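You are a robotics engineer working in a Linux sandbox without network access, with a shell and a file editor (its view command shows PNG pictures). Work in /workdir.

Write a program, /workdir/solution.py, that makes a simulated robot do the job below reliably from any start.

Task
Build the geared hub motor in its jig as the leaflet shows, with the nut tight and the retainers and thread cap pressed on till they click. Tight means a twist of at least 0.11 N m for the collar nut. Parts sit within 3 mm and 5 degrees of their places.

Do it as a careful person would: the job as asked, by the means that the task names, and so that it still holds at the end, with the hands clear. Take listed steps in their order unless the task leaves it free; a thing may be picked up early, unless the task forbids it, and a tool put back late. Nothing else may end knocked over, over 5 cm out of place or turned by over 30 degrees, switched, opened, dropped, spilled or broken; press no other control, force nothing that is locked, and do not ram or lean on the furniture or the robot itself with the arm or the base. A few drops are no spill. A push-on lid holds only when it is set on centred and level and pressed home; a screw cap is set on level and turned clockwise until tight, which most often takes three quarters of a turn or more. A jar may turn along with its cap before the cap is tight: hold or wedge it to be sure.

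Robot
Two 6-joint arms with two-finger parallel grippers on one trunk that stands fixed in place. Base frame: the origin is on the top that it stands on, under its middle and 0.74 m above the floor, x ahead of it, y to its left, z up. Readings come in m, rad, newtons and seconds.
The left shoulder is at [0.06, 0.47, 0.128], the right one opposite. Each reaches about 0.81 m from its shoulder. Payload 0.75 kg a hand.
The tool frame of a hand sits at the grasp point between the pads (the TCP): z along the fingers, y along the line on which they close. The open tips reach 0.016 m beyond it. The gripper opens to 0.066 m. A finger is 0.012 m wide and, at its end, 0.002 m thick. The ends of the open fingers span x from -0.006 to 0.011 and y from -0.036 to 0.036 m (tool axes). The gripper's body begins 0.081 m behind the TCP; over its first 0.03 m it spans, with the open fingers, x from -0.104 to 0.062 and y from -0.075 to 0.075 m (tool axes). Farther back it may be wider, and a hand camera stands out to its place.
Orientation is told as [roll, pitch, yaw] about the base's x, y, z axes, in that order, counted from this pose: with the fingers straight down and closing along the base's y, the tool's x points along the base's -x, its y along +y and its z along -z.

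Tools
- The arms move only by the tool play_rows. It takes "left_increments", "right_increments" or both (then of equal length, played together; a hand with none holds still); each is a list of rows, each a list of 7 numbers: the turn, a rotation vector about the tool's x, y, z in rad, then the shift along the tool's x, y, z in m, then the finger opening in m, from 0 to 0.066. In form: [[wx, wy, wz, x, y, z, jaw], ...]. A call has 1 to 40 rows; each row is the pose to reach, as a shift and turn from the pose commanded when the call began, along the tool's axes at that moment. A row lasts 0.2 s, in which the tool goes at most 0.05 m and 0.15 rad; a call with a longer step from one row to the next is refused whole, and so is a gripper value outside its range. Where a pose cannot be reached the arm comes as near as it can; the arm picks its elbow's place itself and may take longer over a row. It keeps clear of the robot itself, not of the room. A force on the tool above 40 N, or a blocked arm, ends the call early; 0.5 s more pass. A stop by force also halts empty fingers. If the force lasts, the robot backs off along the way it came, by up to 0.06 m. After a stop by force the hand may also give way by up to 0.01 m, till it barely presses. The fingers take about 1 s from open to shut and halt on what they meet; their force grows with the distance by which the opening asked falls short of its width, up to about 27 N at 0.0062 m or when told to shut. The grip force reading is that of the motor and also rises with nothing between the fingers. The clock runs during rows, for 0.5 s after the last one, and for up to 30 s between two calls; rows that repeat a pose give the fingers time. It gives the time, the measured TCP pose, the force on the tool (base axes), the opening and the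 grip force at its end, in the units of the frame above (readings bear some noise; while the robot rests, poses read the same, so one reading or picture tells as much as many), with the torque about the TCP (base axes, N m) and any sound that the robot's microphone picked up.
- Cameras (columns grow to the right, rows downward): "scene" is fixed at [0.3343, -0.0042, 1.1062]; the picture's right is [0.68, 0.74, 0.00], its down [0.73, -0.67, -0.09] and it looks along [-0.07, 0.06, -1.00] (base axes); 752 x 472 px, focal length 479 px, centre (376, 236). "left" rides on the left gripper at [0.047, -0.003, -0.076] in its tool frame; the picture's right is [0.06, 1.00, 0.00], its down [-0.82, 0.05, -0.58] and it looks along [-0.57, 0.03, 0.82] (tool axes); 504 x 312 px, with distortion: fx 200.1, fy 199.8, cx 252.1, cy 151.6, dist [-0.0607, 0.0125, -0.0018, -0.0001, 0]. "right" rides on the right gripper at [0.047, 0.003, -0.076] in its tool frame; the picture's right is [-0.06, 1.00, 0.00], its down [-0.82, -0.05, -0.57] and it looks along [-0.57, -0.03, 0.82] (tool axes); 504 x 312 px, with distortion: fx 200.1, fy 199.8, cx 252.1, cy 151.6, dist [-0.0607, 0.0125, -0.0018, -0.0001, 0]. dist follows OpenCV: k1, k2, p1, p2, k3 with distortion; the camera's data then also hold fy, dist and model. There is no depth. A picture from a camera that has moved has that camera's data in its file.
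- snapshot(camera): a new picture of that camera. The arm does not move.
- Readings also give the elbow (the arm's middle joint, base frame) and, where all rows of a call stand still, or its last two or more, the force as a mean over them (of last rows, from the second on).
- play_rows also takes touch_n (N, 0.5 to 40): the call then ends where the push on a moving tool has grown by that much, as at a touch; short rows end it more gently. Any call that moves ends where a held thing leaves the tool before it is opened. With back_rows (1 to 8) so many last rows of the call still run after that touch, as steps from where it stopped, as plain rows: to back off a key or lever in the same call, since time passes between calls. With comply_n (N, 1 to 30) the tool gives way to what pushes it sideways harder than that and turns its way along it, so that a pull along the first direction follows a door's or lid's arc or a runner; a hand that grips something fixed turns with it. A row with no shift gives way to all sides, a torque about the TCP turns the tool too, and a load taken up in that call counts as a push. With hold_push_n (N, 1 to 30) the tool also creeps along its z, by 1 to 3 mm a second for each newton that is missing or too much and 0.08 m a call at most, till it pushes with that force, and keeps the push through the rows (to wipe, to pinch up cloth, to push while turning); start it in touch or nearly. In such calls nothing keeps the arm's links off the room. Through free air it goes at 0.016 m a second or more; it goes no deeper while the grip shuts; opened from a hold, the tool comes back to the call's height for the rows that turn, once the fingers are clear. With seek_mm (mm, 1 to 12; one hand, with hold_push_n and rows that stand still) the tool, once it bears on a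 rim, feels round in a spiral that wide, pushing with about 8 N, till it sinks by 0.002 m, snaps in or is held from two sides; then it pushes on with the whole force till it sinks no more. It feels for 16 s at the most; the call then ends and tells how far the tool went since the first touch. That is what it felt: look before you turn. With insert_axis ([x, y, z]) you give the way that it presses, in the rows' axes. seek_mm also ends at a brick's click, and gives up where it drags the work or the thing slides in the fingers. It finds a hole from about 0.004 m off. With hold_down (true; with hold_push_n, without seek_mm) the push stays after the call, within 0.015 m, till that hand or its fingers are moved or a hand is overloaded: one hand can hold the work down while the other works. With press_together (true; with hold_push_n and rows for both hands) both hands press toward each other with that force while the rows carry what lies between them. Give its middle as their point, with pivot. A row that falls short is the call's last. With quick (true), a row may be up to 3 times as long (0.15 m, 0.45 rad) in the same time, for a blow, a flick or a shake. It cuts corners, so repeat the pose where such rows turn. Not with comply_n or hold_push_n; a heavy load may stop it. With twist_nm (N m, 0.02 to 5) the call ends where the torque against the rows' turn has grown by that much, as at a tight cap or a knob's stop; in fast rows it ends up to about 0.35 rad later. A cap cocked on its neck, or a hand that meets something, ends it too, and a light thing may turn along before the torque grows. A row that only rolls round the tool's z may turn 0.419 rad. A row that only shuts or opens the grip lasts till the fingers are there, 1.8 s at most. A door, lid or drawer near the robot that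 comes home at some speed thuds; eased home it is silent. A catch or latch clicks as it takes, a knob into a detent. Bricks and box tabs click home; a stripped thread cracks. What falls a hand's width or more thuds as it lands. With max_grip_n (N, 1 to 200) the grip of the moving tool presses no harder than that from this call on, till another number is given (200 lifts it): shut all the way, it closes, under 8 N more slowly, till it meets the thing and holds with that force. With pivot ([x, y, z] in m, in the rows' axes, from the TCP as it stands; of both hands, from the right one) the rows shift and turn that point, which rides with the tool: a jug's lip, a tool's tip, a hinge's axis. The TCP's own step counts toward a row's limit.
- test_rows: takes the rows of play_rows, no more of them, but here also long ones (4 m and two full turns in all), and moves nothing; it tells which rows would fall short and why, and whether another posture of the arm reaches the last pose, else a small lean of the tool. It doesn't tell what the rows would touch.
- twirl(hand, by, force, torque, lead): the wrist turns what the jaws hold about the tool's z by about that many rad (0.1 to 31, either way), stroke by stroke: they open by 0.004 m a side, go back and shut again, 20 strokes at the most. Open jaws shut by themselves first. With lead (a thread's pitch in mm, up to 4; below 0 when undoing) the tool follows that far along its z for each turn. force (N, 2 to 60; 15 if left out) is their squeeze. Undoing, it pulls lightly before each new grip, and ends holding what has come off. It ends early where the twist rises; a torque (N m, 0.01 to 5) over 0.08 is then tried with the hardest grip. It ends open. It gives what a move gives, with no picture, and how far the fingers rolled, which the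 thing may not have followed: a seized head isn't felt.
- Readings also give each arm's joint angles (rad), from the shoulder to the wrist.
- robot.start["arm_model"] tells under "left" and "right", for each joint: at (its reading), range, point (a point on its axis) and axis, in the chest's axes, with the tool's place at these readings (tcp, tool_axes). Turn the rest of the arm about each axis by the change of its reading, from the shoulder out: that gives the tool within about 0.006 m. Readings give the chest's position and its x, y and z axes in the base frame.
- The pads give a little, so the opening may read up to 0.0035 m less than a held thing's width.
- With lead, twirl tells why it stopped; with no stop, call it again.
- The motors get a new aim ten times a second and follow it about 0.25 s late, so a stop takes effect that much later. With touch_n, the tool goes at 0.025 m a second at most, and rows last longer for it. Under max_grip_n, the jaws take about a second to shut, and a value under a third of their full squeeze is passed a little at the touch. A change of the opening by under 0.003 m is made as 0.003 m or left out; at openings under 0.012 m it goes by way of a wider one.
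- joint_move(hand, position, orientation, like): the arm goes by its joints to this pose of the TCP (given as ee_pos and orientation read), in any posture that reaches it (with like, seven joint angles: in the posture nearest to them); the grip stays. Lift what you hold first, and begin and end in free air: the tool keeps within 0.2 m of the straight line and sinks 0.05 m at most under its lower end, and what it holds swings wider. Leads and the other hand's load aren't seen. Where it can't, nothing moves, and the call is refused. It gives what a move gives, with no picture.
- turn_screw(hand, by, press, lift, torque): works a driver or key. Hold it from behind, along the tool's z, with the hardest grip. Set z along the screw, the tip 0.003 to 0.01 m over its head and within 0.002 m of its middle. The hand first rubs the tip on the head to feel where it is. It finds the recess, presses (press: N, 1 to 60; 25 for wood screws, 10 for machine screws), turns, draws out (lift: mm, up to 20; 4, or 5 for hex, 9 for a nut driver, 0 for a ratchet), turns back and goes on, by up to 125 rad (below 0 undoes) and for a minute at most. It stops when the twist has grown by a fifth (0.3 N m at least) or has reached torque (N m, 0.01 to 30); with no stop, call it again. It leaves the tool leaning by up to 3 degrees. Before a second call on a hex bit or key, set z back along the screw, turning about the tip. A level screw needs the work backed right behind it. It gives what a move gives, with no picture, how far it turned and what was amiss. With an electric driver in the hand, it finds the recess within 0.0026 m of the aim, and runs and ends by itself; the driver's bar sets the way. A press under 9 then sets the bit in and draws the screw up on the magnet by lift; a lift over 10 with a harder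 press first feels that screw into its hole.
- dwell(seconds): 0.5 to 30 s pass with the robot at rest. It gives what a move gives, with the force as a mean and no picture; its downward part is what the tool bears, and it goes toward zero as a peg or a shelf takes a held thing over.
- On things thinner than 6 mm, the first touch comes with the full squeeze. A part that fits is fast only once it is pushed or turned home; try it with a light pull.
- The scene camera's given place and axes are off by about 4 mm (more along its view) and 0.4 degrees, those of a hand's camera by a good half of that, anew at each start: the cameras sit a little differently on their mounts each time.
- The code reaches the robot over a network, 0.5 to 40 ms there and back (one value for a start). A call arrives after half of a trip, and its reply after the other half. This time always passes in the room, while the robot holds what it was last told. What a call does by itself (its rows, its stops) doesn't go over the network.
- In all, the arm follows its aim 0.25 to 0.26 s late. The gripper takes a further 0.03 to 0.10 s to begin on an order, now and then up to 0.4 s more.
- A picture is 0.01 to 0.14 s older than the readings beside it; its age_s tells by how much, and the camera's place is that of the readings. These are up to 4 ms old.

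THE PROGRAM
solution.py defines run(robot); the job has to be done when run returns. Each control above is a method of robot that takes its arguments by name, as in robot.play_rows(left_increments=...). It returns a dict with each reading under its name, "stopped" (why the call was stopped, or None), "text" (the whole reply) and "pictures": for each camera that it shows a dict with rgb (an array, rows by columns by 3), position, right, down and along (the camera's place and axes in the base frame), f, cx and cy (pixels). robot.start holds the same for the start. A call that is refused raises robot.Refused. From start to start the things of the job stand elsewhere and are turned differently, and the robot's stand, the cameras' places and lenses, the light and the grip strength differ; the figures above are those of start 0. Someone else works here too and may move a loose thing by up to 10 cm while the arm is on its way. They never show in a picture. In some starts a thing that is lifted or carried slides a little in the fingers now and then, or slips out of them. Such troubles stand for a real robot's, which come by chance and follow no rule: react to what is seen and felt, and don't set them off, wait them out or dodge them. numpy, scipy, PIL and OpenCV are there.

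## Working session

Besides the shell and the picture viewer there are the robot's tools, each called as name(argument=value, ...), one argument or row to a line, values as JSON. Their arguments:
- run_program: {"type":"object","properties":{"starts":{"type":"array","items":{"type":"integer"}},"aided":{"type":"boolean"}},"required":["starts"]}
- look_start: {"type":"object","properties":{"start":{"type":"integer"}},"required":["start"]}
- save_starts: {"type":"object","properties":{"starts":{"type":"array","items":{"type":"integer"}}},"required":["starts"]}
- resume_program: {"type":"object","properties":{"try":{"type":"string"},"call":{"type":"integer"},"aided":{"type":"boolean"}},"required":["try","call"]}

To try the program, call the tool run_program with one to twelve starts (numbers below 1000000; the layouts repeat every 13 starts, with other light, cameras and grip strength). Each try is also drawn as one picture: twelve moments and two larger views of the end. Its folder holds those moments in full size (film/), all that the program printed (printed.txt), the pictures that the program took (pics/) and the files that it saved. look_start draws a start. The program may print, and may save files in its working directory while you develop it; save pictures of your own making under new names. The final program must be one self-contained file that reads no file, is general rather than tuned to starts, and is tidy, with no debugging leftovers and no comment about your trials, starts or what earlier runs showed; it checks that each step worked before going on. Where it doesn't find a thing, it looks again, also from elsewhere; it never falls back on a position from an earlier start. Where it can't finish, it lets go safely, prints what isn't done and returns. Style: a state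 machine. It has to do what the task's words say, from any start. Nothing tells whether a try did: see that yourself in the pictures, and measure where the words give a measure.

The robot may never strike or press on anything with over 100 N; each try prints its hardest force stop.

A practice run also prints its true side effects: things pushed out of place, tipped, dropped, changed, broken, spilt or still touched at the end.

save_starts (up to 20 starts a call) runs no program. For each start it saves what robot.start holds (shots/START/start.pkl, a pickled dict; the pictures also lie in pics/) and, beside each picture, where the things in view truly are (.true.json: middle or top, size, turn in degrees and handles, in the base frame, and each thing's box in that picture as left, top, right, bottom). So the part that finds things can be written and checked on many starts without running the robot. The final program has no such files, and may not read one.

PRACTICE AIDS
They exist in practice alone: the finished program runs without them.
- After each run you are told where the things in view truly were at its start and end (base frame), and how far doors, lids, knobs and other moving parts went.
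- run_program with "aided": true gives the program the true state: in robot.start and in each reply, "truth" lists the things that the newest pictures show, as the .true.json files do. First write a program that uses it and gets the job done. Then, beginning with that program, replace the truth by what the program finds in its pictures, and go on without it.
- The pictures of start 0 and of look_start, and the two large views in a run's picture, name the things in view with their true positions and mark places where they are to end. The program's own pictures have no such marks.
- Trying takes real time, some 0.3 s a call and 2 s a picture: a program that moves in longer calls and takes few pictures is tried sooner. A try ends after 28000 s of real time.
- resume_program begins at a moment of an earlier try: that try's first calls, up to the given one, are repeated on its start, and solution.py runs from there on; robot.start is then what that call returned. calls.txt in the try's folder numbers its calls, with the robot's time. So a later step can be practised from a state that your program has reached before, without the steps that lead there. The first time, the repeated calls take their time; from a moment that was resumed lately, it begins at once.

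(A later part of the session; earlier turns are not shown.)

```bash
cd /workdir && cat src/37_find* src/40_space* src/50_arm*
```

```text
# ---------------------------------------------------------------- finding things by their colours

BENCH_COLOUR = np.array([0.61, 1.0, 0.765])
SEARCH_PITCH = 1.5 * MM
TINTS = ("bench", "pale", "dark", "black", "red", "copper", "yellow", "blue")

# For each thing: the height of its top face, and rings (radius, tint) on and around that face; in mm.
LOOKS = {
    "jig": (42, [(28, "black"), (54, "yellow"), (61, "yellow"), (11, "pale")]),
    "shell": (82, [(54, "black"), (59, "black"), (64, "black"), (80, "bench")]),
    "bell": (27, [(17, "yellow"), (26, "yellow"), (35, "yellow")]),
    "drive cover": (8, [(5, "dark"), (26, "pale"), (42, "pale"), (54, "pale"), (63, "bench")]),
    "top cover": (8, [(28, "blue"), (42, "blue"), (53, "blue"), (63, "bench")]),
    "carrier": (8, [(15, "pale"), (26, "pale"), (38, "pale"), (47, "bench")]),
    "stator": (20, [(17, "dark"), (25, "copper"), (30, "copper"), (46, "bench")]),
    "washer on stand": (-6, [(8, "pale"), (15, "pale"), (21, "pale"), (38, "bench")]),
    "gear": (12, [(2, "dark"), (12, "pale"), (15, "pale"), (23, "bench")]),
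    "bearing": (8, [(3, "dark"), (11, "red"), (21, "bench")]),
    "seal": (8, [(9, "black"), (12, "black"), (15, "black"), (24, "bench")]),
    "washer": (4, [(4, "not pale"), (9, "pale"), (13, "pale"), (19, "bench")]),
    "nut": (12, [(2, "dark"), (8, "pale"), (18, "bench")]),
    "spacer": (12, [(2, "dark"), (8, "yellow"), (16, "bench")]),
    "cap": (12, [(2, "not dark"), (2, "yellow"), (6.5, "yellow"), (15, "bench")]),
    "retainer": (8, [(1.5, "red"), (4.5, "red"), (12, "bench")]),
}


def ramp(value, low, high):
    return np.clip((value - low) / (high - low), 0, 1)


def tints_of(view):
    """How much each pixel has of each tint, with the bench top as the reference for light and colour cast."""
    colour = view.smooth() * (BENCH_COLOUR / view.bench_colour).astype(np.float32)
    light = colour.max(-1)
    r, g, b = np.moveaxis(colour / (light[..., None] + 1e-3), -1, 0)
    dark = ramp(light, 0.8, 0.55)
    return np.stack([ramp(g - r, 0.1, 0.25) * ramp(g - b, 0, 0.12),
                     ramp(np.minimum(r, b), 0.68, 0.82) * ramp(g, 0.8, 0.88) * ramp(light, 0.55, 0.8),
                     dark,
                     dark * ramp(g - r, 0.25, 0.12) * ramp(b, 0.55, 0.75),
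                     ramp(r - g, 0.1, 0.28) * ramp(g - b, 0.25, 0.15) * ramp(light, 0.5, 0.8),
                     ramp(r - g, 0.15, 0.35) * ramp(g - b, 0.05, 0.15),
                     ramp(g - b, 0.12, 0.3) * ramp(r - g, -0.18, -0.05) * ramp(r - g, 0.42, 0.32) * ramp(light, 0.4, 0.65),
                     ramp(b - r, 0.25, 0.45) * ramp(b - g, 0.05, 0.2)], -1)


class TintMap:
    """The tints that some views show at each place of a part of the bench, on any level."""

    def __init__(self, views, low=BENCH_LOW, high=BENCH_HIGH):
        self.views, self.low, self.high, self.levels = views, low, high, {}

    def level(self, z):
        if z not in self.levels:
            grid = level_grid(self.low, self.high, SEARCH_PITCH, z * MM).astype(np.float32)
            total, weights = np.zeros(grid.shape[:2] + (len(TINTS),), np.float32), np.zeros(grid.shape[:2], np.float32)
            for view in self.views:
                above = view.pose.p[2] - z * MM
                first, last = (np.clip((view.pose.p[:2] + side * 1.5 * above - self.low) / SEARCH_PITCH, 0, None).astype(int)
                               for side in (-1, 1))
                window = slice(first[0], last[0]), slice(first[1], last[1])
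                points = grid[window]
                if points.size:
                    distance = np.linalg.norm(points - view.pose.p, axis=-1)
                    weight = view.sees(points) * (above / distance) ** 6 * (0.2 / distance) ** 2
                    tints = tints_of(view)
                    total[window] += weight[..., None] * sample(tints, view.pixels(points))
                    weights[window] += weight
            self.levels[z] = total / (weights[..., None] + 1e-9), (weights > 0).astype(np.float32)
        return self.levels[z]

    def likeness(self, look, base):
        """For each place, how well the rings of a thing's look match there, from 0 to 1."""
        top, rings = LOOKS[look]
        tints, seen = self.level(top + base)
        logs = []
        for radius, name in rings:
            tint = tints[..., TINTS.index(name.split()[-1])]
            steps = np.arange(-int(radius / 1.5) - 1, int(radius / 1.5) + 2) * SEARCH_PITCH / MM
            ring = ramp(np.abs(np.hypot(steps[:, None], steps) - radius), 1.5, 0).astype(np.float32)
            share, known = (cv2.filter2D(image, -1, ring / ring.sum(), borderType=cv2.BORDER_CONSTANT)
                            for image in (seen - tint if name.startswith("not") else tint, seen))
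            logs.append(np.log(np.clip(share / np.maximum(known, 0.5), 0.01, 0.8) / 0.8 * (0.9 + 0.1 * share)))
        return np.exp(0.5 * np.min(logs, 0) + 0.5 * np.mean(logs, 0))

    def places(self, look, base, count):
        """The most likely places of a thing that rests at some height, with their likeness."""
        likeness = cv2.GaussianBlur(self.likeness(look, base), (0, 0), 0.8)
        found = []
        for _ in range(count):
            row, column = np.unravel_index(likeness.argmax(), likeness.shape)
            found.append((at_height(self.low + SEARCH_PITCH * np.array([row, column]), base * MM), likeness[row, column]))
            cv2.circle(likeness, (int(column), int(row)), int(LOOKS[look][1][-1][0] / 1.5), 0, -1)
        return found

    def palest_way(self, centre, near, far, z):
        """The heading in which a strip that leads away from a point is palest."""
        angles = np.arange(360) * DEG
        strips = [[centre + distance * heading(angle) + aside * heading(angle + np.pi / 2) for distance in np.linspace(near, far, 12)
                   for aside in (-0.024, -0.018, 0.018, 0.024)] for angle in angles]
        cells = (np.array(strips)[..., :2] - self.low) / SEARCH_PITCH
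        pale = sample(self.level(z)[0][..., TINTS.index("pale")].copy(), cells[..., ::-1]).mean(1)
        return angles[np.argmax(sum(np.roll(pale, n) for n in range(-5, 6)))]


# ---------------------------------------------------------------- free space

TIP = np.array([4.5, 0, 16]) * MM
FINGER_SECTIONS = np.array([[16, 0, 9, 0, 2], [0, -6, 12.5, 1.5, 8.7], [-20, -13.4, 17, 3.6, 17],
                            [-40, -22, 25, 5, 24], [-52, -25, 27, 6, 26], [-72, -20, 18, 7, 27]])
HAND_BOXES = [(-21, 18, 77, -96, -72), (18, 38, 10, -92, -82), (38, 63, 14, -94, -70), (-38, -21, 40, -94, -84),
              (-108, -84, 25, -125, -92), (-84, -62, 25, -138, -99), (-62, -25, 25, -132, -108)]
ARM_FEET = ((0.06, 0.47), (0.06, -0.47))


def post(centre, top, radius, half=(0, 0), yaw=0.0):
    """An upright obstacle: a rectangle of given half sides, grown by a radius."""
    return [centre[0], centre[1], top, radius, *half, yaw]


# The camera pole, the leaflet behind it, and the arms' feet on their eight-sided plates.
FIXED_POSTS = np.array([post((0, 0), 0.062, 0.05), post((0, 0), 0.11, 0.034), post((-0.012, 0), 0.2, 0.03),
                        post((-0.05, 0), 1.0, 0.045), post((-0.2, 0), 0.2, 0.04, (0.08, 0.2))]
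                       + [post(foot, 0.19, 0.085) for foot in ARM_FEET]
                       + [post(foot, 0.022, 0.003, (0.098, 0.039), n * 45 * DEG) for foot in ARM_FEET for n in range(4)])


def box_points(x0, x1, half, z0, z1):
    axes = [np.linspace(a, b, int((b - a) / 8) + 2) for a, b in ((x0, x1), (-half, half))]
    return np.stack(np.meshgrid(*axes, [z0, z1]), -1).reshape(-1, 3)


def finger_points():
    heights = np.r_[np.arange(16, -20, -4), np.arange(-20, -73, -8)]
    sections = np.array([np.interp(-heights, -FINGER_SECTIONS[:, 0], column) for column in FINGER_SECTIONS.T]).T
    return np.array([[x, y, z] for z, x0, x1, y0, y1 in sections for x in np.linspace(x0, x1, 5) for y in (y0, y1)])


FINGER_POINTS = finger_points() * MM
BODY_POINTS = np.vstack([box_points(*box) for box in HAND_BOXES]) * MM
WRIST_POINTS = np.linspace([0, 0, -0.128], [0, 0, -0.2], 4)


def balls(points, radius):
    return np.c_[points, np.full(len(points), radius)]


@functools.lru_cache(8)
def hand_balls(width):
    """The hand as balls (x, y, z, radius) in its own axes."""
    finger = FINGER_POINTS + [0, width / 2, 0]
    return np.vstack([balls(finger, 0), balls(finger * [1, -1, 1], 0), balls(BODY_POINTS, 3 * MM),
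                      balls(WRIST_POINTS, 0.036)])


def load_balls(shape, pose):
    """A held part as balls."""
    points = [[*radius * heading(angle)[:2], z] for _, radius, bottom, top in shape.tubes
              for z in np.linspace(bottom, top, int((top - bottom) / 0.012) + 2)
              for angle in np.linspace(0, 2 * np.pi, int(radius / 0.0015) + 4, endpoint=False)]
    return balls(pose.apply(points), 0)


def gaps_aside(x, y, posts):
    """For each post and point, the level distance between them."""
    px, py, _, radius, half_x, half_y, yaw = posts.T[..., None]
    along = np.abs((x - px) * np.cos(yaw) + (y - py) * np.sin(yaw)) - half_x
    across = np.abs((y - py) * np.cos(yaw) - (x - px) * np.sin(yaw)) - half_y
    return np.hypot(np.maximum(along, 0), np.maximum(across, 0)) + np.minimum(np.maximum(along, across), 0) - radius


def gaps(cloud, pose, posts):
    """For each ball that rides on a pose, its gap to the bench or the nearest post."""
    x, y, z = pose.apply(cloud[:, :3]).T.astype(np.float32)
    reach = np.hypot(x - x.mean(), y - y.mean()).max() + 0.045
    near = posts[(posts[:, 2] > z.min() - 0.045) & (gaps_aside(x.mean(), y.mean(), posts)[:, 0] < reach)].astype(np.float32)
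    aside, above = gaps_aside(x, y, near), z - near[:, 2:3]
    apart = np.where((aside > 0) & (above > 0), np.hypot(aside, above), np.maximum(aside, above))
    return np.minimum(z, apart.min(0, initial=1)) - cloud[:, 3]


def hand_at(point, R, tip=TIP):
    """The hand's pose with given axes and a point of it, by default the middle between its fingertips, at a point."""
    return Pose(point - R @ tip, R)


# ---------------------------------------------------------------- moving an arm

OPEN = 0.066
FRICTION_BAND = np.array([2.1, 10.5, 7.5, 2.5, 3.5, 2.2]) * 1e-3
JOINT_LAG = np.array([0, -6, 0, 0, 9, 0]) * 1e-3
JOINT_SAG = np.array([0, -1.8, -5.5, -2, -4.5, 0]) * 1e-3
START_SAG = np.array([0, 0, 10, 0, 0, 0]) * MM
JOINT_STIFFNESS = np.array([150, 250, 190, 55, 100, 20])
HEAVY_JOINTS = np.array([0, 1, 1, 0, 0, 0])
ROW_SHIFT, ROW_TURN = 0.035, 0.11
GENTLE_STRIDE = 2.2 * MM
ARM_SPAN = 0.606
WRIST = np.array([0, 0, -0.2])
SAFE_GAP = 9 * MM
WAIST_GAP = 0.125
BENCH_FRONT = 0.33
NO_LOAD = np.zeros((0, 4))


class Setback(Exception):
    """A step did not work as planned."""


def strides(a, b, shift, twist):
    """How many steps of a given shift and turn lie between two poses."""
    step = b.minus(a)
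    return max(np.linalg.norm(step[:3]) / shift, np.linalg.norm(step[3:]) / twist)


def way_length(a, b):
    """About how far the hand's parts move between two stances."""
    return np.linalg.norm((b - a) * [0.5, 1, 1, 0.15, 0.15, 0.15]) + 0.15 * abs((b - a)[[0, 3]].sum())


def find_way(start, end, allowed, leans):
    """Stances from start to end with only allowed ones between them, or None. Two trees grow if no simple way is free."""

    def free(a, b):
        knots = np.linspace(a, b, int(way_length(a, b) / 0.012) + 3)[1:]
        return all(allowed(knot) for knot in knots[np.argsort(np.arange(len(knots))[::-1] % 5, kind="stable")])

    def branch(tree, index):
        return [] if index < 0 else [tree[index][0], *branch(tree, tree[index][1])]

    def grow(tree, target, limit):
        index = int(np.argmin([way_length(node, target) for node, _ in tree]))
        base = tree[index][0]
        count = int(way_length(base, target) / 0.04) + 1
        for n in range(1, min(count, limit) + 1):
            node = base + (target - base) * n / count
            if not free(tree[index][0], node):
                return index, False
            tree.append((node, index))
            index = len(tree) - 1
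        return index, count <= limit

    def shortened(way):
        skip = next(n for n in range(len(way) - 1, 0, -1) if n == 1 or free(way[0], way[n]))
        return [way[0], *(shortened(way[skip:]) if skip < len(way) - 1 else way[-1:])]

    if free(start, end):
        return [start, end]
    for lift in np.arange(0, 0.09, 0.02):
        top = max(start[2], end[2]) + lift
        way = [start, *(np.r_[stance[:2], top, stance[3:]] for stance in (start, end) if stance[2] < top), end]
        if all(map(free, way, way[1:])):
            return shortened(way)
    chance = np.random.default_rng(0)
    low, high = np.minimum(start, end), np.maximum(start, end)
    trees = [(start, -1)], [(end, -1)]
    for attempt in range(600):
        spread = min(0.3 + attempt / 100, 2)
        target = chance.uniform(np.r_[low[:5] - spread * np.array([0.3, 0.15, 0, 0.5, 0]), min(low[5], *leans)],
                                np.r_[high[:5] + spread * np.array([0.3, 0.05, 0.12, 0.5, 0]), max(high[5], *leans)])
        side = attempt % 2
        tips = {side: grow(trees[side], target, 4)[0]}
        tips[1 - side], met = grow(trees[1 - side], trees[side][tips[side]][0], 99)
        if met:
            return shortened(shortened(branch(trees[1], tips[1])[::-1] + branch(trees[0], tips[0])[1:])[::-1])
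    return None


class Slack:
    """How far each joint rests from its aim: a sag, a lag and a band of friction to either side (a Kalman filter)."""

    def __init__(self, model):
        self.model = model
        self.state = np.c_[JOINT_LAG, FRICTION_BAND]
        self.doubt = np.tile(np.diag([4e-3, 1e-3]) ** 2, (6, 1, 1))

    def lead(self, q, side=0):
        return JOINT_SAG * self.model.weight_torques(q) + self.state[:, 0] + side * self.state[:, 1]

    def learn(self, q, lead, side, travel):
        self.doubt[:, 0, 0] += 1e-3 ** 2 + (0.005 * travel) ** 2
        self.doubt[:, 1, 1] += (0.0005 * travel) ** 2
        surprise = lead - self.lead(q, side)
        for joint in np.flatnonzero(side):
            mix = np.array([1, side[joint]])
            gain = self.doubt[joint] @ mix / (mix @ self.doubt[joint] @ mix + 2e-3 ** 2)
            self.state[joint] += gain * surprise[joint]
            self.doubt[joint] -= np.outer(gain, mix @ self.doubt[joint])
        self.state[:, 1] = np.clip(self.state[:, 1], 0.5 * FRICTION_BAND, 2 * FRICTION_BAND)


class Arm:
    """One arm with its gripper and camera. Goals are true poses of the hand."""

    def __init__(self, robot, hand):
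        self.robot, self.hand = robot, hand
        self.sounds = []
        self.model = ArmModel(robot.start, hand)
        self.shoulder = self.model.points[1]
        self.note(robot.start)
        self.model.mount = self.read.inverse() @ View(robot.start["pictures"][hand]).read
        self.model.fingers = self.model.mount.inverse()
        hanging = self.read.moved(START_SAG + np.r_[0, 0, 0, 0.017 * np.cross(heading(self.bearing(self.read.p)), UP)])
        self.aim = self.model.solve(hanging, self.q)[0]
        self.slack, self.side = Slack(self.model), np.zeros(6)
        self.jaw = OPEN
        self.load = NO_LOAD
        self.bench_colour = None

    def note(self, reply):
        self.reply = {key: value for key, value in reply.items() if key != "pictures"}
        angles = reply[self.hand + "_orientation"]
        self.read = Pose(reply[self.hand + "_ee_pos"], Rotation.from_euler("xyz", angles).as_matrix() @ FINGERS_DOWN)
        self.q = self.model.solve(self.read, np.array(reply[self.hand + "_joint angles"])[JOINTS])[0]
        self.width = reply[self.hand + "_gripper_width"]
        self.force, self.torque = (np.array(reply[self.hand + name]) for name in ("_ft_force", "_wrist_torque"))
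        if reply.get("heard"):
            self.sounds.append(str(reply["heard"]))

    @property
    def pose(self):
        return self.model.true_hand(self.q)

    def bearing(self, point):
        return np.arctan2(point[1] - self.shoulder[1], point[0] - self.shoulder[0])

    def joints_for(self, goal, near=None):
        return self.model.solve(goal, self.q if near is None else near, self.model.true_hand)[0]

    def spans(self, goal, slack=1.0):
        return 0.16 < np.linalg.norm(goal.apply(WRIST) - self.shoulder) < ARM_SPAN - slack * 0.011

    def posture(self, goal, posts, slack=1.0):
        """Rough joint angles for a pose, if they keep some slack to the arm's limits and its links off the posts."""
        if not self.spans(goal, slack):
            return None
        q, elbow, wrist = self.model.rough_joints(goal)
        low, high = self.model.limits.T
        if (q < low + slack * 0.08).any() or (q > high - slack * 0.08).any() or q[4] < 0.2 + slack * 0.2 or abs(q[3]) > 2:
            return None
        links = np.vstack([np.linspace(elbow, wrist, 9), np.linspace(self.shoulder, elbow, 9)[4:]])
        return q if gaps(balls(links - elbow, 0.036), Pose(elbow), posts).min() > slack * 4 * MM else None

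    def waist_gap(self, pose):
        """How far the hand keeps from the axis of its own arm's foot."""
        cloud = hand_balls(OPEN)
        points = pose.apply(cloud[:, :3]) - at_height(self.shoulder, 0)
        beside = (points[:, 2] > 0.035) & (points[:, 2] < 0.2)
        return (np.hypot(*points[beside, :2].T) - cloud[beside, 3]).min(initial=1)

    def rows(self, aims):
        origin = self.model.forward(self.aim).inverse()
        steps = [origin @ self.model.forward(aim) for aim in aims]
        return {self.hand + "_increments": [[*turn_of(step.R).tolist(), *step.p.tolist(), float(self.jaw)] for step in steps]}

    def may_go(self, goal):
        """Whether the robot would let the hand go to a nearby pose."""
        return "every row is in reach" in self.robot.test_rows(**self.rows([self.joints_for(goal)]))["text"]

    def play(self, aims, **options):
        """Send joint aims as rows."""
        path = [self.aim]
        for aim in aims:
            count = int(strides(self.model.forward(path[-1]), self.model.forward(aim), 0.046, 0.14)) + 1
            path += list(np.linspace(path[-1], aim, count + 1)[1:])
        for first in range(1, len(path), 40):
            self.note(self.robot.play_rows(**self.rows(path[first:first + 40]), **options))
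            self.aim = path[first:first + 40][-1]
            if self.reply["stopped"]:
                self.aim = self.q
                raise Setback(f"the {self.hand} arm was stopped: {self.reply['stopped']}")
            if "out of reach" in self.reply["text"]:
                self.aim = self.q + self.slack.lead(self.q)
                raise Setback(f"the {self.hand} arm fell short")

    def follow(self, path, learn=True):
        """Run through joint angles, aiming beyond each joint's friction in the way that it goes."""
        start, last, side, aims = self.q, self.q, 0.5 * np.sign(self.side) * HEAVY_JOINTS, []
        for q in path:
            moving = np.abs(q - last) > 5e-4
            side, last = np.where(moving, np.sign(q - last), side), np.where(moving, q, last)
            aims.append(q + self.slack.lead(q, side))
        self.side = side
        self.play(aims)
        if learn:
            self.slack.learn(self.q, self.aim - self.q, np.trunc(side), np.abs(self.q - start).max())

    def line(self, goal, stride=0.015, learn=True):
        """Go to a pose on a straight line, by a stride a row."""
        start, path = self.pose, [self.q]
        step = goal.minus(start)
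        count = int(strides(start, goal, stride, ROW_TURN)) + 1
        for n in range(1, count + 1):
            path.append(self.joints_for(start.moved(step * n / count), path[-1]))
        self.follow(path[1:], learn)

    def rise(self, by):
        self.line(raised(self.pose, by), 0.01, learn=False)

    def settle(self, goal, point=TIP, across=0.6 * MM, height=2 * MM, tries=3):
        """Bring a point of the hand to its place in the goal; the wrist takes up small misses."""
        for _ in range(tries):
            pose = self.pose
            miss = np.r_[goal.apply(point) - pose.apply(point), goal.minus(pose)[3:]]
            coarse = abs(miss[2]) > height or np.linalg.norm(miss[3:5]) > 0.9 * DEG
            if not coarse and np.linalg.norm(miss[:2]) < across:
                break
            weight = 1 / np.array([0.1 * MM, 0.1 * MM, 0.5 * MM, 0.4 * DEG, 0.4 * DEG, 1 * DEG])
            free = np.array([1, coarse, coarse, 1, 1, 1])
            J = weight[:, None] * self.model.jacobian(self.q, self.read.apply(point)) * free
            self.follow([self.q + np.linalg.solve(J.T @ J + 1e3 * np.eye(6), J.T @ (weight * miss))])

    def bear(self, goal, point=TIP, force=0.0, fix=0.0):
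        """Aim down at a pose, with a force on a point of the hand beyond what the joints' friction takes."""
        q = self.joints_for(goal)
        J = self.model.jacobian(q, self.model.forward(q).apply(point))
        self.side = np.sign(np.linalg.solve(J, [0, 0, -1, 0, 0, 0])) * HEAVY_JOINTS
        aim = q + self.slack.lead(q, self.side) + fix - J[2] * force / JOINT_STIFFNESS
        self.play([*np.linspace(self.aim, aim, 3 + int(strides(self.pose, goal, 4 * MM, 1)))[1:], aim])

    def ease(self):
        """Stay where the hand is, without pushing."""
        self.bear(raised(self.pose, 0.5 * MM))

    def feed(self, track, point, floor, stride, most, least=0.0):
        """Take a point of the hand down a track, which gives the hand's pose for each of its heights.

        The push grows only where the hand stalls: up to most on the way, and up to least on the floor. A sound ends it.
        """
        force, fix, stalls, heard = 0.0, np.zeros(6), 0, len(self.sounds)
        for _ in range(60):
            pose = self.pose
            z, push = pose.apply(point)[2], max(self.force[2], force - 6, 0)
            down = z < floor + 0.8 * MM
            if len(self.sounds) > heard or (down and push >= least) or (stalls > 1 and push >= most):
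                break
            miss = np.r_[track(z).apply(point) - pose.apply(point), track(z).minus(pose)[3:]]
            fix = 0.7 * fix + 0.4 * np.linalg.solve(self.model.jacobian(self.q, self.read.apply(point)), miss)
            step = min(GENTLE_STRIDE if stalls else stride, max(z - floor, 0) + 1 * MM)
            force += 3.5 * (down or stalls > 1)
            self.bear(track(z - step), point, force, fix)
            progress = z - self.pose.apply(point)[2]
            stalls = stalls + 1 if progress < max(step / 4, 0.5 * MM) else 0
            force = max(0, force - 700 * max(progress - step, 0))

    def spin(self, by):
        """Turn the hand clockwise, as seen from above, by its last joint alone."""
        step = -np.sign(self.model.jacobian(self.q)[5, 5]) * np.eye(6)[5]
        self.play(self.aim + np.outer(np.linspace(0, by, int(abs(by) / 0.13) + 2)[1:], step))

    def stance(self, pose):
        """A pose as the fingertips' bearing, distance and height, and the hand's twist, roll and lean."""
        tip = pose.apply(TIP)
        azimuth, roll, pitch = Rotation.from_matrix(pose.R @ FINGERS_DOWN).as_euler("ZXY")
        bearing = self.bearing(tip)
        return np.array([bearing, np.linalg.norm((tip - self.shoulder)[:2]), tip[2], wrap(azimuth - bearing), roll, -pitch])

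    def pose_at(self, stance):
        bearing, distance, z, twist, roll, lean = stance
        return hand_at(at_height(self.shoulder + distance * heading(bearing), z), attitude(bearing + twist, lean, roll))

    def gate(self, pose, cloud, posts):
        """The nearby pose by which a tight spot is best entered or left."""
        best, first = pose, gaps(cloud, pose, posts).min()
        if first < 1.5 * SAFE_GAP:
            ways = [UP] + [unit(heading(azimuth_of(pose) + a) + rise * UP) for a in np.arange(12) * 30 * DEG for rise in (0, 1)]
            rated = []
            for way in ways:
                rooms = np.array([gaps(cloud, pose.moved(way * far), posts).min() for far in np.linspace(0.008, 0.048, 6)])
                if rooms.min() > min(first - 1 * MM, SAFE_GAP) and rooms[-1] > first:
                    rated.append((np.minimum(rooms, 2 * SAFE_GAP) @ [1, 1, 1, 1, 1, 5], pose.moved(way * 0.048)))
            rated.sort(key=lambda entry: -entry[0])
            best = next((gate for _, gate in rated if self.posture(gate, posts, 0.5) is not None), pose)
        return best

    def travel(self, goal, posts, pace=1.0):
        """Go to a pose by a way that keeps clear of the posts and keeps a held part upright."""
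        cloud = np.vstack([hand_balls(round(max(self.width, self.jaw), 3)), self.load])

        def allowed(stance):
            pose = self.pose_at(stance)
            return (pose.p[0] < farthest and self.posture(pose, posts, 0.1) is not None
                    and gaps(cloud, pose, posts).min() > least and self.waist_gap(pose) > closest)

        if strides(self.pose, goal, 0.008, 0.03) < 1:
            return self.line(goal)
        leaving, entrance = self.gate(self.pose, cloud, posts), self.gate(goal, cloud, posts)
        least = min(SAFE_GAP, *(gaps(cloud, pose, posts).min() - 1 * MM for pose in (leaving, entrance)))
        closest = min(WAIST_GAP, *(self.waist_gap(pose) - 1 * MM for pose in (leaving, entrance)))
        farthest = max(BENCH_FRONT, leaving.p[0], entrance.p[0]) + 0.01 if len(self.load) else np.inf
        start, end = self.stance(leaving), self.stance(entrance)
        way = find_way(start, end, allowed, start[5:] if len(self.load) else (-10 * DEG, 30 * DEG))
        if way is None:
            raise Setback(f"no free way for the {self.hand} arm")
        path = [self.q]
        for a, b in zip([self.stance(self.pose), *way], way):
            count = int(way_length(a, b) / ROW_SHIFT / pace) + 4 if way_length(a, b) > 1 * MM else 1
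            for share in (1 - np.cos(np.linspace(0, np.pi, count)[1:])) / 2:
                path.append(self.joints_for(self.pose_at(a + share * (b - a)), path[-1]))
        self.follow(path[1:] + path[-1:])
        if entrance is not goal:
            self.line(goal, 0.01)

    def grip(self, jaw, force=200):
        self.jaw = jaw
        self.play([self.aim] * 2, max_grip_n=force)

    def snapshot(self):
        view = View(self.robot.snapshot(camera=self.hand)["pictures"][self.hand])
        view.hand, view.width = self.hand, self.width
        view.q = self.model.solve(view.read @ self.model.mount.inverse(), self.q)[0]
        view.pose = self.model.true_camera(view.q)
        cover_fingers(view, view.pose @ self.model.fingers, self.width)
        bench = view.rgb[bench_mask(view.rgb) > 0]
        if len(bench) > 10000 or self.bench_colour is None:
            self.bench_colour = np.median(bench, 0)
        view.bench_colour = self.bench_colour
        return view
```

```bash
cd /workdir && cat src/60_job* src/70_cell*
```

```text
# ---------------------------------------------------------------- the job (mm and degrees)

@dataclass(frozen=True)
class Grip:
    """How a kind of part is held."""
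    width: float                # between the pads
    height: float               # of the fingertips over the part's underside
    spare: float = 14           # by which the jaws open further
    leans: tuple = (0, 10, -10, 20, -20, 30, -30, 40, -40)
    offset: float = 0           # of the fingertips from the part's axis
    roll: float = 0
    heel: float = 0             # by which the part sits behind the middle of the fingertips
    lift: float = 40
    force: float = 200
    facets: int = 15            # the turns at which the jaws can take it
    period: int = 15            # the turns at which it fits its seat
    prod: float = 19            # opening with which the fingertips press on it


GRIPS = {
    "drive cover": Grip(41, 11.5, spare=20, prod=36),
    "bearing": Grip(32, 4),
    "axle": Grip(12, 160, spare=30, period=90, prod=4),
    "carrier": Grip(16, 24, leans=(40, 30, 50, -40, -30), period=120, prod=30),
    "gear": Grip(35, 3, spare=12, leans=(10, 20, 0, 30, -10, 40, -20, -30)),
    "retainer": Grip(14, 3, leans=(10, 20, 0, 30, -10, 40, -20, -30, 50), prod=0),
    "bell": Grip(6, 36, spare=16, offset=42, lift=50, prod=4),
    "stator": Grip(26, 25),
    "shell": Grip(14.5, 64.8, spare=32, leans=(0, 10, -10), offset=50.4, roll=25, prod=4),
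    "top cover": Grip(42, 7.5, spare=20, prod=36),
    "seal": Grip(36, 1.5, force=9),
    "spacer": Grip(20, 2, prod=16),
    "washer": Grip(30, -1),
    "nut": Grip(20.2, 4, heel=3, facets=60, prod=16),
    "cap": Grip(18, 3, prod=4),
}


class Fastening(enum.Enum):
    NONE = enum.auto()
    CLICK = enum.auto()
    THREAD = enum.auto()


@dataclass(frozen=True)
class Step:
    """One part's way onto its base, as heights of its underside."""
    kind: str
    base: str
    entry: float                # where it meets what guides it
    let_go: float               # how far the hand takes it
    started: float              # from where on it may be let go
    seat: float
    fastening: Fastening = Fastening.NONE


AXLE_FOOT, AXLE_TOP, PEG_TOP = 12, 198, 35
THREAD_PITCH = 1.2 * MM
TIGHT = 0.19

STEPS = [
    Step("drive cover", "jig", 44, 40, 42, 40),
    Step("bearing", "drive cover", 58, 54, 56.7, 50),
    Step("axle", "bearing", 60, AXLE_FOOT, 16, AXLE_FOOT),
    Step("carrier", "axle", AXLE_TOP, 63, 68, 63),
    *[Step("gear", "carrier", 92, 73, 80, 73)] * 3,
    *[Step("retainer", "carrier", 92, 86.5, 88, 84.5, Fastening.CLICK)] * 3,
    Step("bell", "axle", AXLE_TOP, 73, 77, 73),
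    Step("stator", "axle", AXLE_TOP, 100.5, 106, 100.5),
    Step("shell", "axle", AXLE_TOP, 56.5, 61, 45.5),
    Step("top cover", "axle", AXLE_TOP, 133.4, 136, 133.4),
    Step("bearing", "axle", AXLE_TOP, 191, 196.8, 139.4),
    Step("seal", "axle", AXLE_TOP, 191, 196.8, 149.4),
    Step("spacer", "axle", AXLE_TOP, 160, 192, 158.6),
    Step("washer", "axle", AXLE_TOP, 174, 192, 172.7),
    Step("nut", "axle", AXLE_TOP, 183.6, 190, 176.6, Fastening.THREAD),
    Step("cap", "axle", AXLE_TOP, 191.5, 194, 190.3, Fastening.CLICK),
]

# The things to find, large ones first: their number, the turn after which their outline repeats, and their looks on each rest.
STOCK = {
    "jig": (1, 90, [("jig", 0)]),
    "bell": (1, 0, [("bell", 8), ("bell", 0)]),
    "drive cover": (1, 0, [("drive cover", 0)]),
    "top cover": (1, 0, [("top cover", 0)]),
    "carrier": (1, 120, [("carrier", 0)]),
    "stator": (1, 0, [("stator", 0)]),
    "axle": (1, 0, []),
    "shell": (1, 20, [("shell", 0)]),
    "gear": (3, 0, [("gear", 0)]),
    "bearing": (2, 0, [("bearing", 0)]),
    "washer": (1, 0, [("washer on stand", 14), ("washer", 0)]),
    "seal": (1, 0, [("seal", 0)]),
    "nut": (1, 60, [("nut", 0)]),
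    "spacer": (1, 0, [("spacer", 0)]),
    "cap": (1, 0, [("cap", 0)]),
    "retainer": (3, 0, [("retainer", 0)]),
}
HOLDER_SPAN, HOLDER_TOP = 0.085, 8


class Status(enum.Enum):
    LOOSE = enum.auto()
    HELD = enum.auto()
    ASTRAY = enum.auto()
    FITTED = enum.auto()


class Part:
    """A thing whose place is known."""

    def __init__(self, kind, pose):
        self.kind, self.pose, self.home = kind, pose, pose
        self.status = Status.FITTED if kind == "jig" else Status.LOOSE

    @property
    def shape(self):
        return SHAPES[self.kind]

    @property
    def top(self):
        return self.pose.apply(UP * self.shape.height)

    @property
    def stand(self):
        """The part's pose, set upright about the place where it is gripped."""
        rise = UP * GRIPS[self.kind].height * MM
        return upright(self.pose.apply(rise) - rise, yaw_of(self.pose))

    def pins(self):
        return [self.pose @ Pose(at_height(pin * MM, 0)) for pin in PINS] if self.kind == "carrier" else []

    def pin_posts(self):
        return [post(pin.p, pin.p[2] + PIN_TOP * MM, 4 * MM) for pin in self.pins()]

    def posts(self):
        return [post(self.pose.apply(UP * top), self.pose.p[2] + top, radius) for _, radius, _, top in self.shape.tubes] + self.pin_posts()

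    def rest_posts(self):
        """The fixed things that belong to a part where it is first found."""
        point, yaw = self.pose.p, yaw_of(self.pose)
        if self.kind == "jig":
            return [post(point, 0.013, 0.003, (0.073, 0.073), yaw)]
        if self.kind == "axle":
            return [post(point + 0.05 * heading(yaw), 0.008, 0.003, (0.083, 0.029), yaw), post(point, 0.034, 0.003, (0.011, 0.011), yaw),
                    post(point + HOLDER_SPAN * heading(yaw), 0.031, 0.009)]
        if self.kind == "washer" and point[2] > 0.007:
            return [post(point, 0.010, 0.034), post(point, 0.021, 0.006)]
        return []


# ---------------------------------------------------------------- what is known of the bench, and how to learn more

# Survey poses of the right hand: x, y, z, azimuth and lean. The left hand takes their mirror images.
HIGH_VIEWS = [(0.36, -0.40, 0.24, 0, 10), (0.27, -0.27, 0.24, -80, 5), (0.33, -0.12, 0.24, 30, 5), (0.22, -0.10, 0.24, 20, -10),
              (0.20, -0.27, 0.24, 0, -15), (0.15, -0.24, 0.24, 90, 10), (0.17, -0.20, 0.24, 150, 10)]
LOW_VIEWS = [(0.20, -0.08, 0.15, 140, -5), (0.27, -0.02, 0.15, 90, 0), (0.30, -0.13, 0.17, 30, -25), (0.24, -0.33, 0.12, 80, -20),
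             (0.25, -0.27, 0.14, 175, -10), (0.22, -0.40, 0.15, 170, 0), (0.33, -0.27, 0.14, -50, -10), (0.30, -0.40, 0.17, 10, -25)]
PARKED = HIGH_VIEWS[0]
VIEW_GAP = 0.015
SIGHT_LINE = np.array([-np.sin(18 * DEG), 0, np.cos(18 * DEG)])
LEAST_LIKENESS, LEAST_SUPPORT = 0.6, 0.25


def survey_pose(hand, x, y, z, azimuth, lean):
    side = 1 if hand == "right" else -1
    return Pose([x, side * y, z], attitude(side * azimuth * DEG, lean * DEG))


def nearest_views(views, point, count=5):
    """The views that show a point largest and most from above."""
    seeing = [view for view in views if view.sees(point[None], 15)[0] and view.pose.p[2] > point[2]]
    return sorted(seeing, key=lambda view: np.linalg.norm(view.pose.p - point) ** 2 / (view.pose.p - point)[2])[:count]


def standing_freedom(part, shift):
    """How a part that stands on its rest may differ from a guess; the axle leans in its holder."""
    if part.kind == "axle":
        return freedom([shift / 2, shift / 2, 0], [1 * DEG, 1 * DEG, 0])
    if part.status is Status.ASTRAY:
        return freedom([shift / 2] * 3, [2 * DEG, 2 * DEG, 0])
    return freedom([shift, shift, 0], [0, 0, STOCK[part.kind][1] / 24 * DEG])


def likelier(usual, unusual):
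    """The fit of the usual kind, unless the other one is clearly better."""
    return unusual if unusual.support > usual.support + 0.08 else usual


class Cell:
    """The arms, the map of the bench and the parts on it."""

    def __init__(self, robot):
        self.arms = {hand: Arm(robot, hand) for hand in HANDS}
        self.bench = BenchMap({hand: arm.model for hand, arm in self.arms.items()})
        self.parts, self.rests, self.phantoms = [], {}, []

    def having(self, kind, *statuses):
        return [part for part in self.parts if part.kind == kind and (not statuses or part.status in statuses)]

    def missing(self):
        return [kind for kind, (count, *_) in STOCK.items() if len(self.having(kind)) < count]

    def posts(self, but=None):
        standing = [part for part in self.parts if part is not but and part.status is not Status.HELD]
        return np.array([*FIXED_POSTS, *itertools.chain(*self.rests.values(), *(part.posts() for part in standing))])

    def outline_of(self, *parts):
        """The visible outline of parts that move as one with the first of them."""
        riders = [(part, parts[0].pose.inverse() @ part.pose) for part in parts]
        others = [(other, other.pose) for other in self.parts
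                  if other not in parts and np.linalg.norm((other.pose.p - parts[0].pose.p)[:2]) < 0.15]

        def outline(view, pose):
            pieces = []
            for part, place in riders:
                own = part.shape.outline(view, pose @ place)
                pieces.append(Outline(place.apply(own.points), own.tangents @ place.R.T, own.contrasts))
            whole = Outline.join(pieces)
            for other, where in others + [(part, pose @ place) for part, place in riders if len(riders) > 1]:
                whole = whole.only(~other.shape.hides(where.local(pose.apply(whole.points)), where.local(view.pose.p)))
            return whole

        return outline

    # ---- looking

    def look(self, arm):
        view = arm.snapshot()
        if self.bench.views:
            self.bench.locate(view)
        return view

    def park(self, arm):
        arm.travel(survey_pose(arm.hand, *PARKED), self.posts())

    def make_way_for(self, arm):
        for other in self.arms.values():
            if other is not arm and np.linalg.norm(other.pose.p - survey_pose(other.hand, *PARKED).p) > 0.03:
                self.park(other)

    def can_view_from(self, arm, pose):
        posts = self.posts()
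        return (arm.posture(pose, posts) is not None and gaps(hand_balls(OPEN), pose, posts).min() > VIEW_GAP
                and arm.waist_gap(pose) > WAIST_GAP)

    def vantages(self, arm, point, distance, count):
        """Poses from which an arm's camera sees a point from different sides."""
        found = {}
        for swing in (-38, 38, 0, -70, 70, -110, 110, -150, 150):
            for lean, further in itertools.product((15, 25, 0, 35, 45, -15), (0, 0.02, 0.04)):
                R = attitude(arm.bearing(point) + swing * DEG, lean * DEG)
                pose = hand_at(point, R, CAMERA_ON_HAND + (distance + further) * SIGHT_LINE)
                if len(found) < count and self.can_view_from(arm, pose):
                    found[swing] = pose
                    break
        poses = [found[swing] for swing in sorted(found)]
        return min(poses, poses[::-1], key=lambda order: sum(strides(arm.pose, pose, 0.1, 1) for pose in order[:1]))

    def sight(self, point, distance, arm=None, count=2):
        """Views of a point, if possible with the given arm."""
        arms = sorted(self.arms.values(), key=lambda other: (other is not arm, np.linalg.norm(other.shoulder - point)))
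        for arm in arms:
            poses = self.vantages(arm, point, distance, count)
            if len(poses) > 1:
                self.make_way_for(arm)
                arm.jaw = OPEN
                return [self.view_from(arm, pose) for pose in poses]
        raise Setback("no arm can look there")

    def view_from(self, arm, pose):
        arm.travel(pose, self.posts())
        return self.look(arm)

    def sweep(self, stations, shift=(0, 0, 0)):
        """Views of the whole bench; each station is raised as far as the things below it need."""
        views = []
        for arm in self.arms.values():
            self.make_way_for(arm)
            arm.jaw = OPEN
            for station in stations:
                poses = (raised(survey_pose(arm.hand, *station).moved(shift), rise) for rise in np.arange(0, 0.11, 0.02))
                pose = next((pose for pose in poses if self.can_view_from(arm, pose)), None)
                if pose:
                    views.append(self.view_from(arm, pose))
        return views

    def calibrate(self, views):
        """Learn the map, the arms' errors and the fingers' places from the survey's views."""
        self.bench.calibrate(views)
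        for arm in self.arms.values():
            own = [view for view in views if view.hand == arm.hand]
            arm.model.fingers, support = find_fingers(own, arm.model.mount, OPEN)
            if support < LEAST_SUPPORT:
                raise Setback(f"the {arm.hand} camera does not show its fingers")

    # ---- taking stock

    def is_free(self, kind, point):
        """Whether a part could stand at a point."""
        taken = np.array([*FIXED_POSTS, *itertools.chain(*(part.posts() for part in self.parts))])
        return gaps_aside(point[0], point[1], taken).min() > 0.6 * SHAPES[kind].radius - 4 * MM

    def fit_standing(self, part, views):
        """Fit a part that stands on its rest within some millimetres of its known place."""
        period = STOCK[part.kind][1] * DEG
        guesses = [part.pose @ upright((0, 0, 0), yaw) for yaw in np.unique(np.arange(-6, 6) * period / 12)]
        return best_fit(views, self.outline_of(part), guesses, standing_freedom(part, 3 * MM))

    def likely_places(self, kind, tints):
        """Poses at which the colours suggest a part, with their likeness."""
        if kind == "axle":
            bells = [bell.pose.p for bell in self.having("bell", Status.LOOSE) if bell.pose.p[2] > 0]
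            ways = [tints.palest_way(bell, 0.05, 0.115, HOLDER_TOP) for bell in bells]
            return [(upright(bell + HOLDER_SPAN * heading(way), way + np.pi), 1.0) for bell, way in zip(bells, ways)]
        count, _, looks = STOCK[kind]
        return [(Pose(point), likeness) for look, base in looks for point, likeness in tints.places(look, base, count + 5)
                if likeness > LEAST_LIKENESS and self.is_free(kind, point)]

    def take_stock(self, views, low=BENCH_LOW, high=BENCH_HIGH):
        """Find the missing parts by their colours, and place them by their outlines."""
        tints = TintMap(views, low, high)
        for kind in self.missing():
            found = []
            for pose, likeness in self.likely_places(kind, tints):
                part = Part(kind, pose)
                near = nearest_views(views, part.top)
                if kind == "shell":
                    part.pose = best_fit(near, self.outline_of(part), [pose], freedom([0.02, 0.02, 0]), 4000).pose
                fit = self.fit_standing(part, near)
                if fit.support > LEAST_SUPPORT:
                    doubt = 0.3 * sum(np.linalg.norm(fit.pose.p - point) < 0.01 for point in self.phantoms)
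                    found.append((likeness + fit.support - doubt, Part(kind, fit.pose)))
            for _, part in sorted(found, key=lambda entry: -entry[0]):
                if kind in self.missing() and self.is_free(kind, part.pose.p):
                    self.parts.append(part)
                    self.rests.setdefault(kind, part.rest_posts())

    def recount(self, views):
        self.parts, self.rests = [], {}
        self.take_stock(views)

    # ---- following the parts

    def fit_held(self, part, hand, view):
        """Fit a part that hangs in the fingers, where it may have swung or slid."""
        lever, roll = part.pose.p - hand.apply(TIP - [0, 0, 0.004]), (3 if GRIPS[part.kind].offset else 1) * DEG
        kept = freedom([0.5 * MM, 0.2 * MM, 0.5 * MM], [roll, 3 * DEG, 1 * DEG], hand.R, lever)
        slid = freedom([3 * MM, 0.2 * MM, 3 * MM], [roll, 10 * DEG, 1 * DEG], hand.R, lever)
        return likelier(best_fit([view], part.shape.outline, [part.pose], kept),
                        best_fit([view], part.shape.outline, [part.pose], slid, 3000))

    def fit_seated(self, part, guesses, views):
        """Fit a part that was let go on its way to its seat, where it may have caught and tilted."""
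        outline, spin = self.outline_of(part), min(STOCK[part.kind][1] / 6, 5) * DEG
        tilt = 1.7 * MM / np.hypot(part.shape.radius, part.shape.height / 2)
        level = best_fit(views, outline, guesses, freedom([1 * MM, 1 * MM, 2 * MM], [1 * DEG, 1 * DEG, spin]))
        cocked = freedom([1.5 * MM, 1.5 * MM, 2.5 * MM], [tilt, tilt, spin], lever=-UP * part.shape.height / 2)
        return likelier(level, best_fit(views, outline, [level.pose, guesses[-1]], cocked, 3000))

    def follow(self, parts, views, loose, turns=(0,)):
        """Fit parts that move as one, and move them if the views support it."""
        fit = best_fit(views, self.outline_of(*parts), [parts[0].pose @ upright((0, 0, 0), angle) for angle in turns], loose)
        if fit.support > LEAST_SUPPORT:
            change = fit.pose @ parts[0].pose.inverse()
            for part in parts:
                part.pose = change @ part.pose
        return fit

    def follow_axle(self, views):
        """The axle has some play in the jig, and all that is on it leans with it."""
        for axle in self.having("axle", Status.FITTED):
            before = axle.pose
            self.follow([axle], views, freedom([0.3 * MM, 0.3 * MM, 0], [0.6 * DEG, 0.6 * DEG, 0]))
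            for part in self.parts:
                if part.status is Status.FITTED and part is not axle and part.pose.p[2] > 0.06:
                    part.pose = axle.pose @ before.inverse() @ part.pose

    def follow_carrier(self, views):
        """The carrier turns freely on the axle, with all that is on its pins."""
        parts = [part for kind in ("carrier", "gear", "retainer") for part in self.having(kind, Status.FITTED)]
        self.follow(parts, views, freedom([0.7 * MM, 0.7 * MM, 0], [0, 0, 5 * DEG]), np.arange(-48, 49, 16) * DEG)
```

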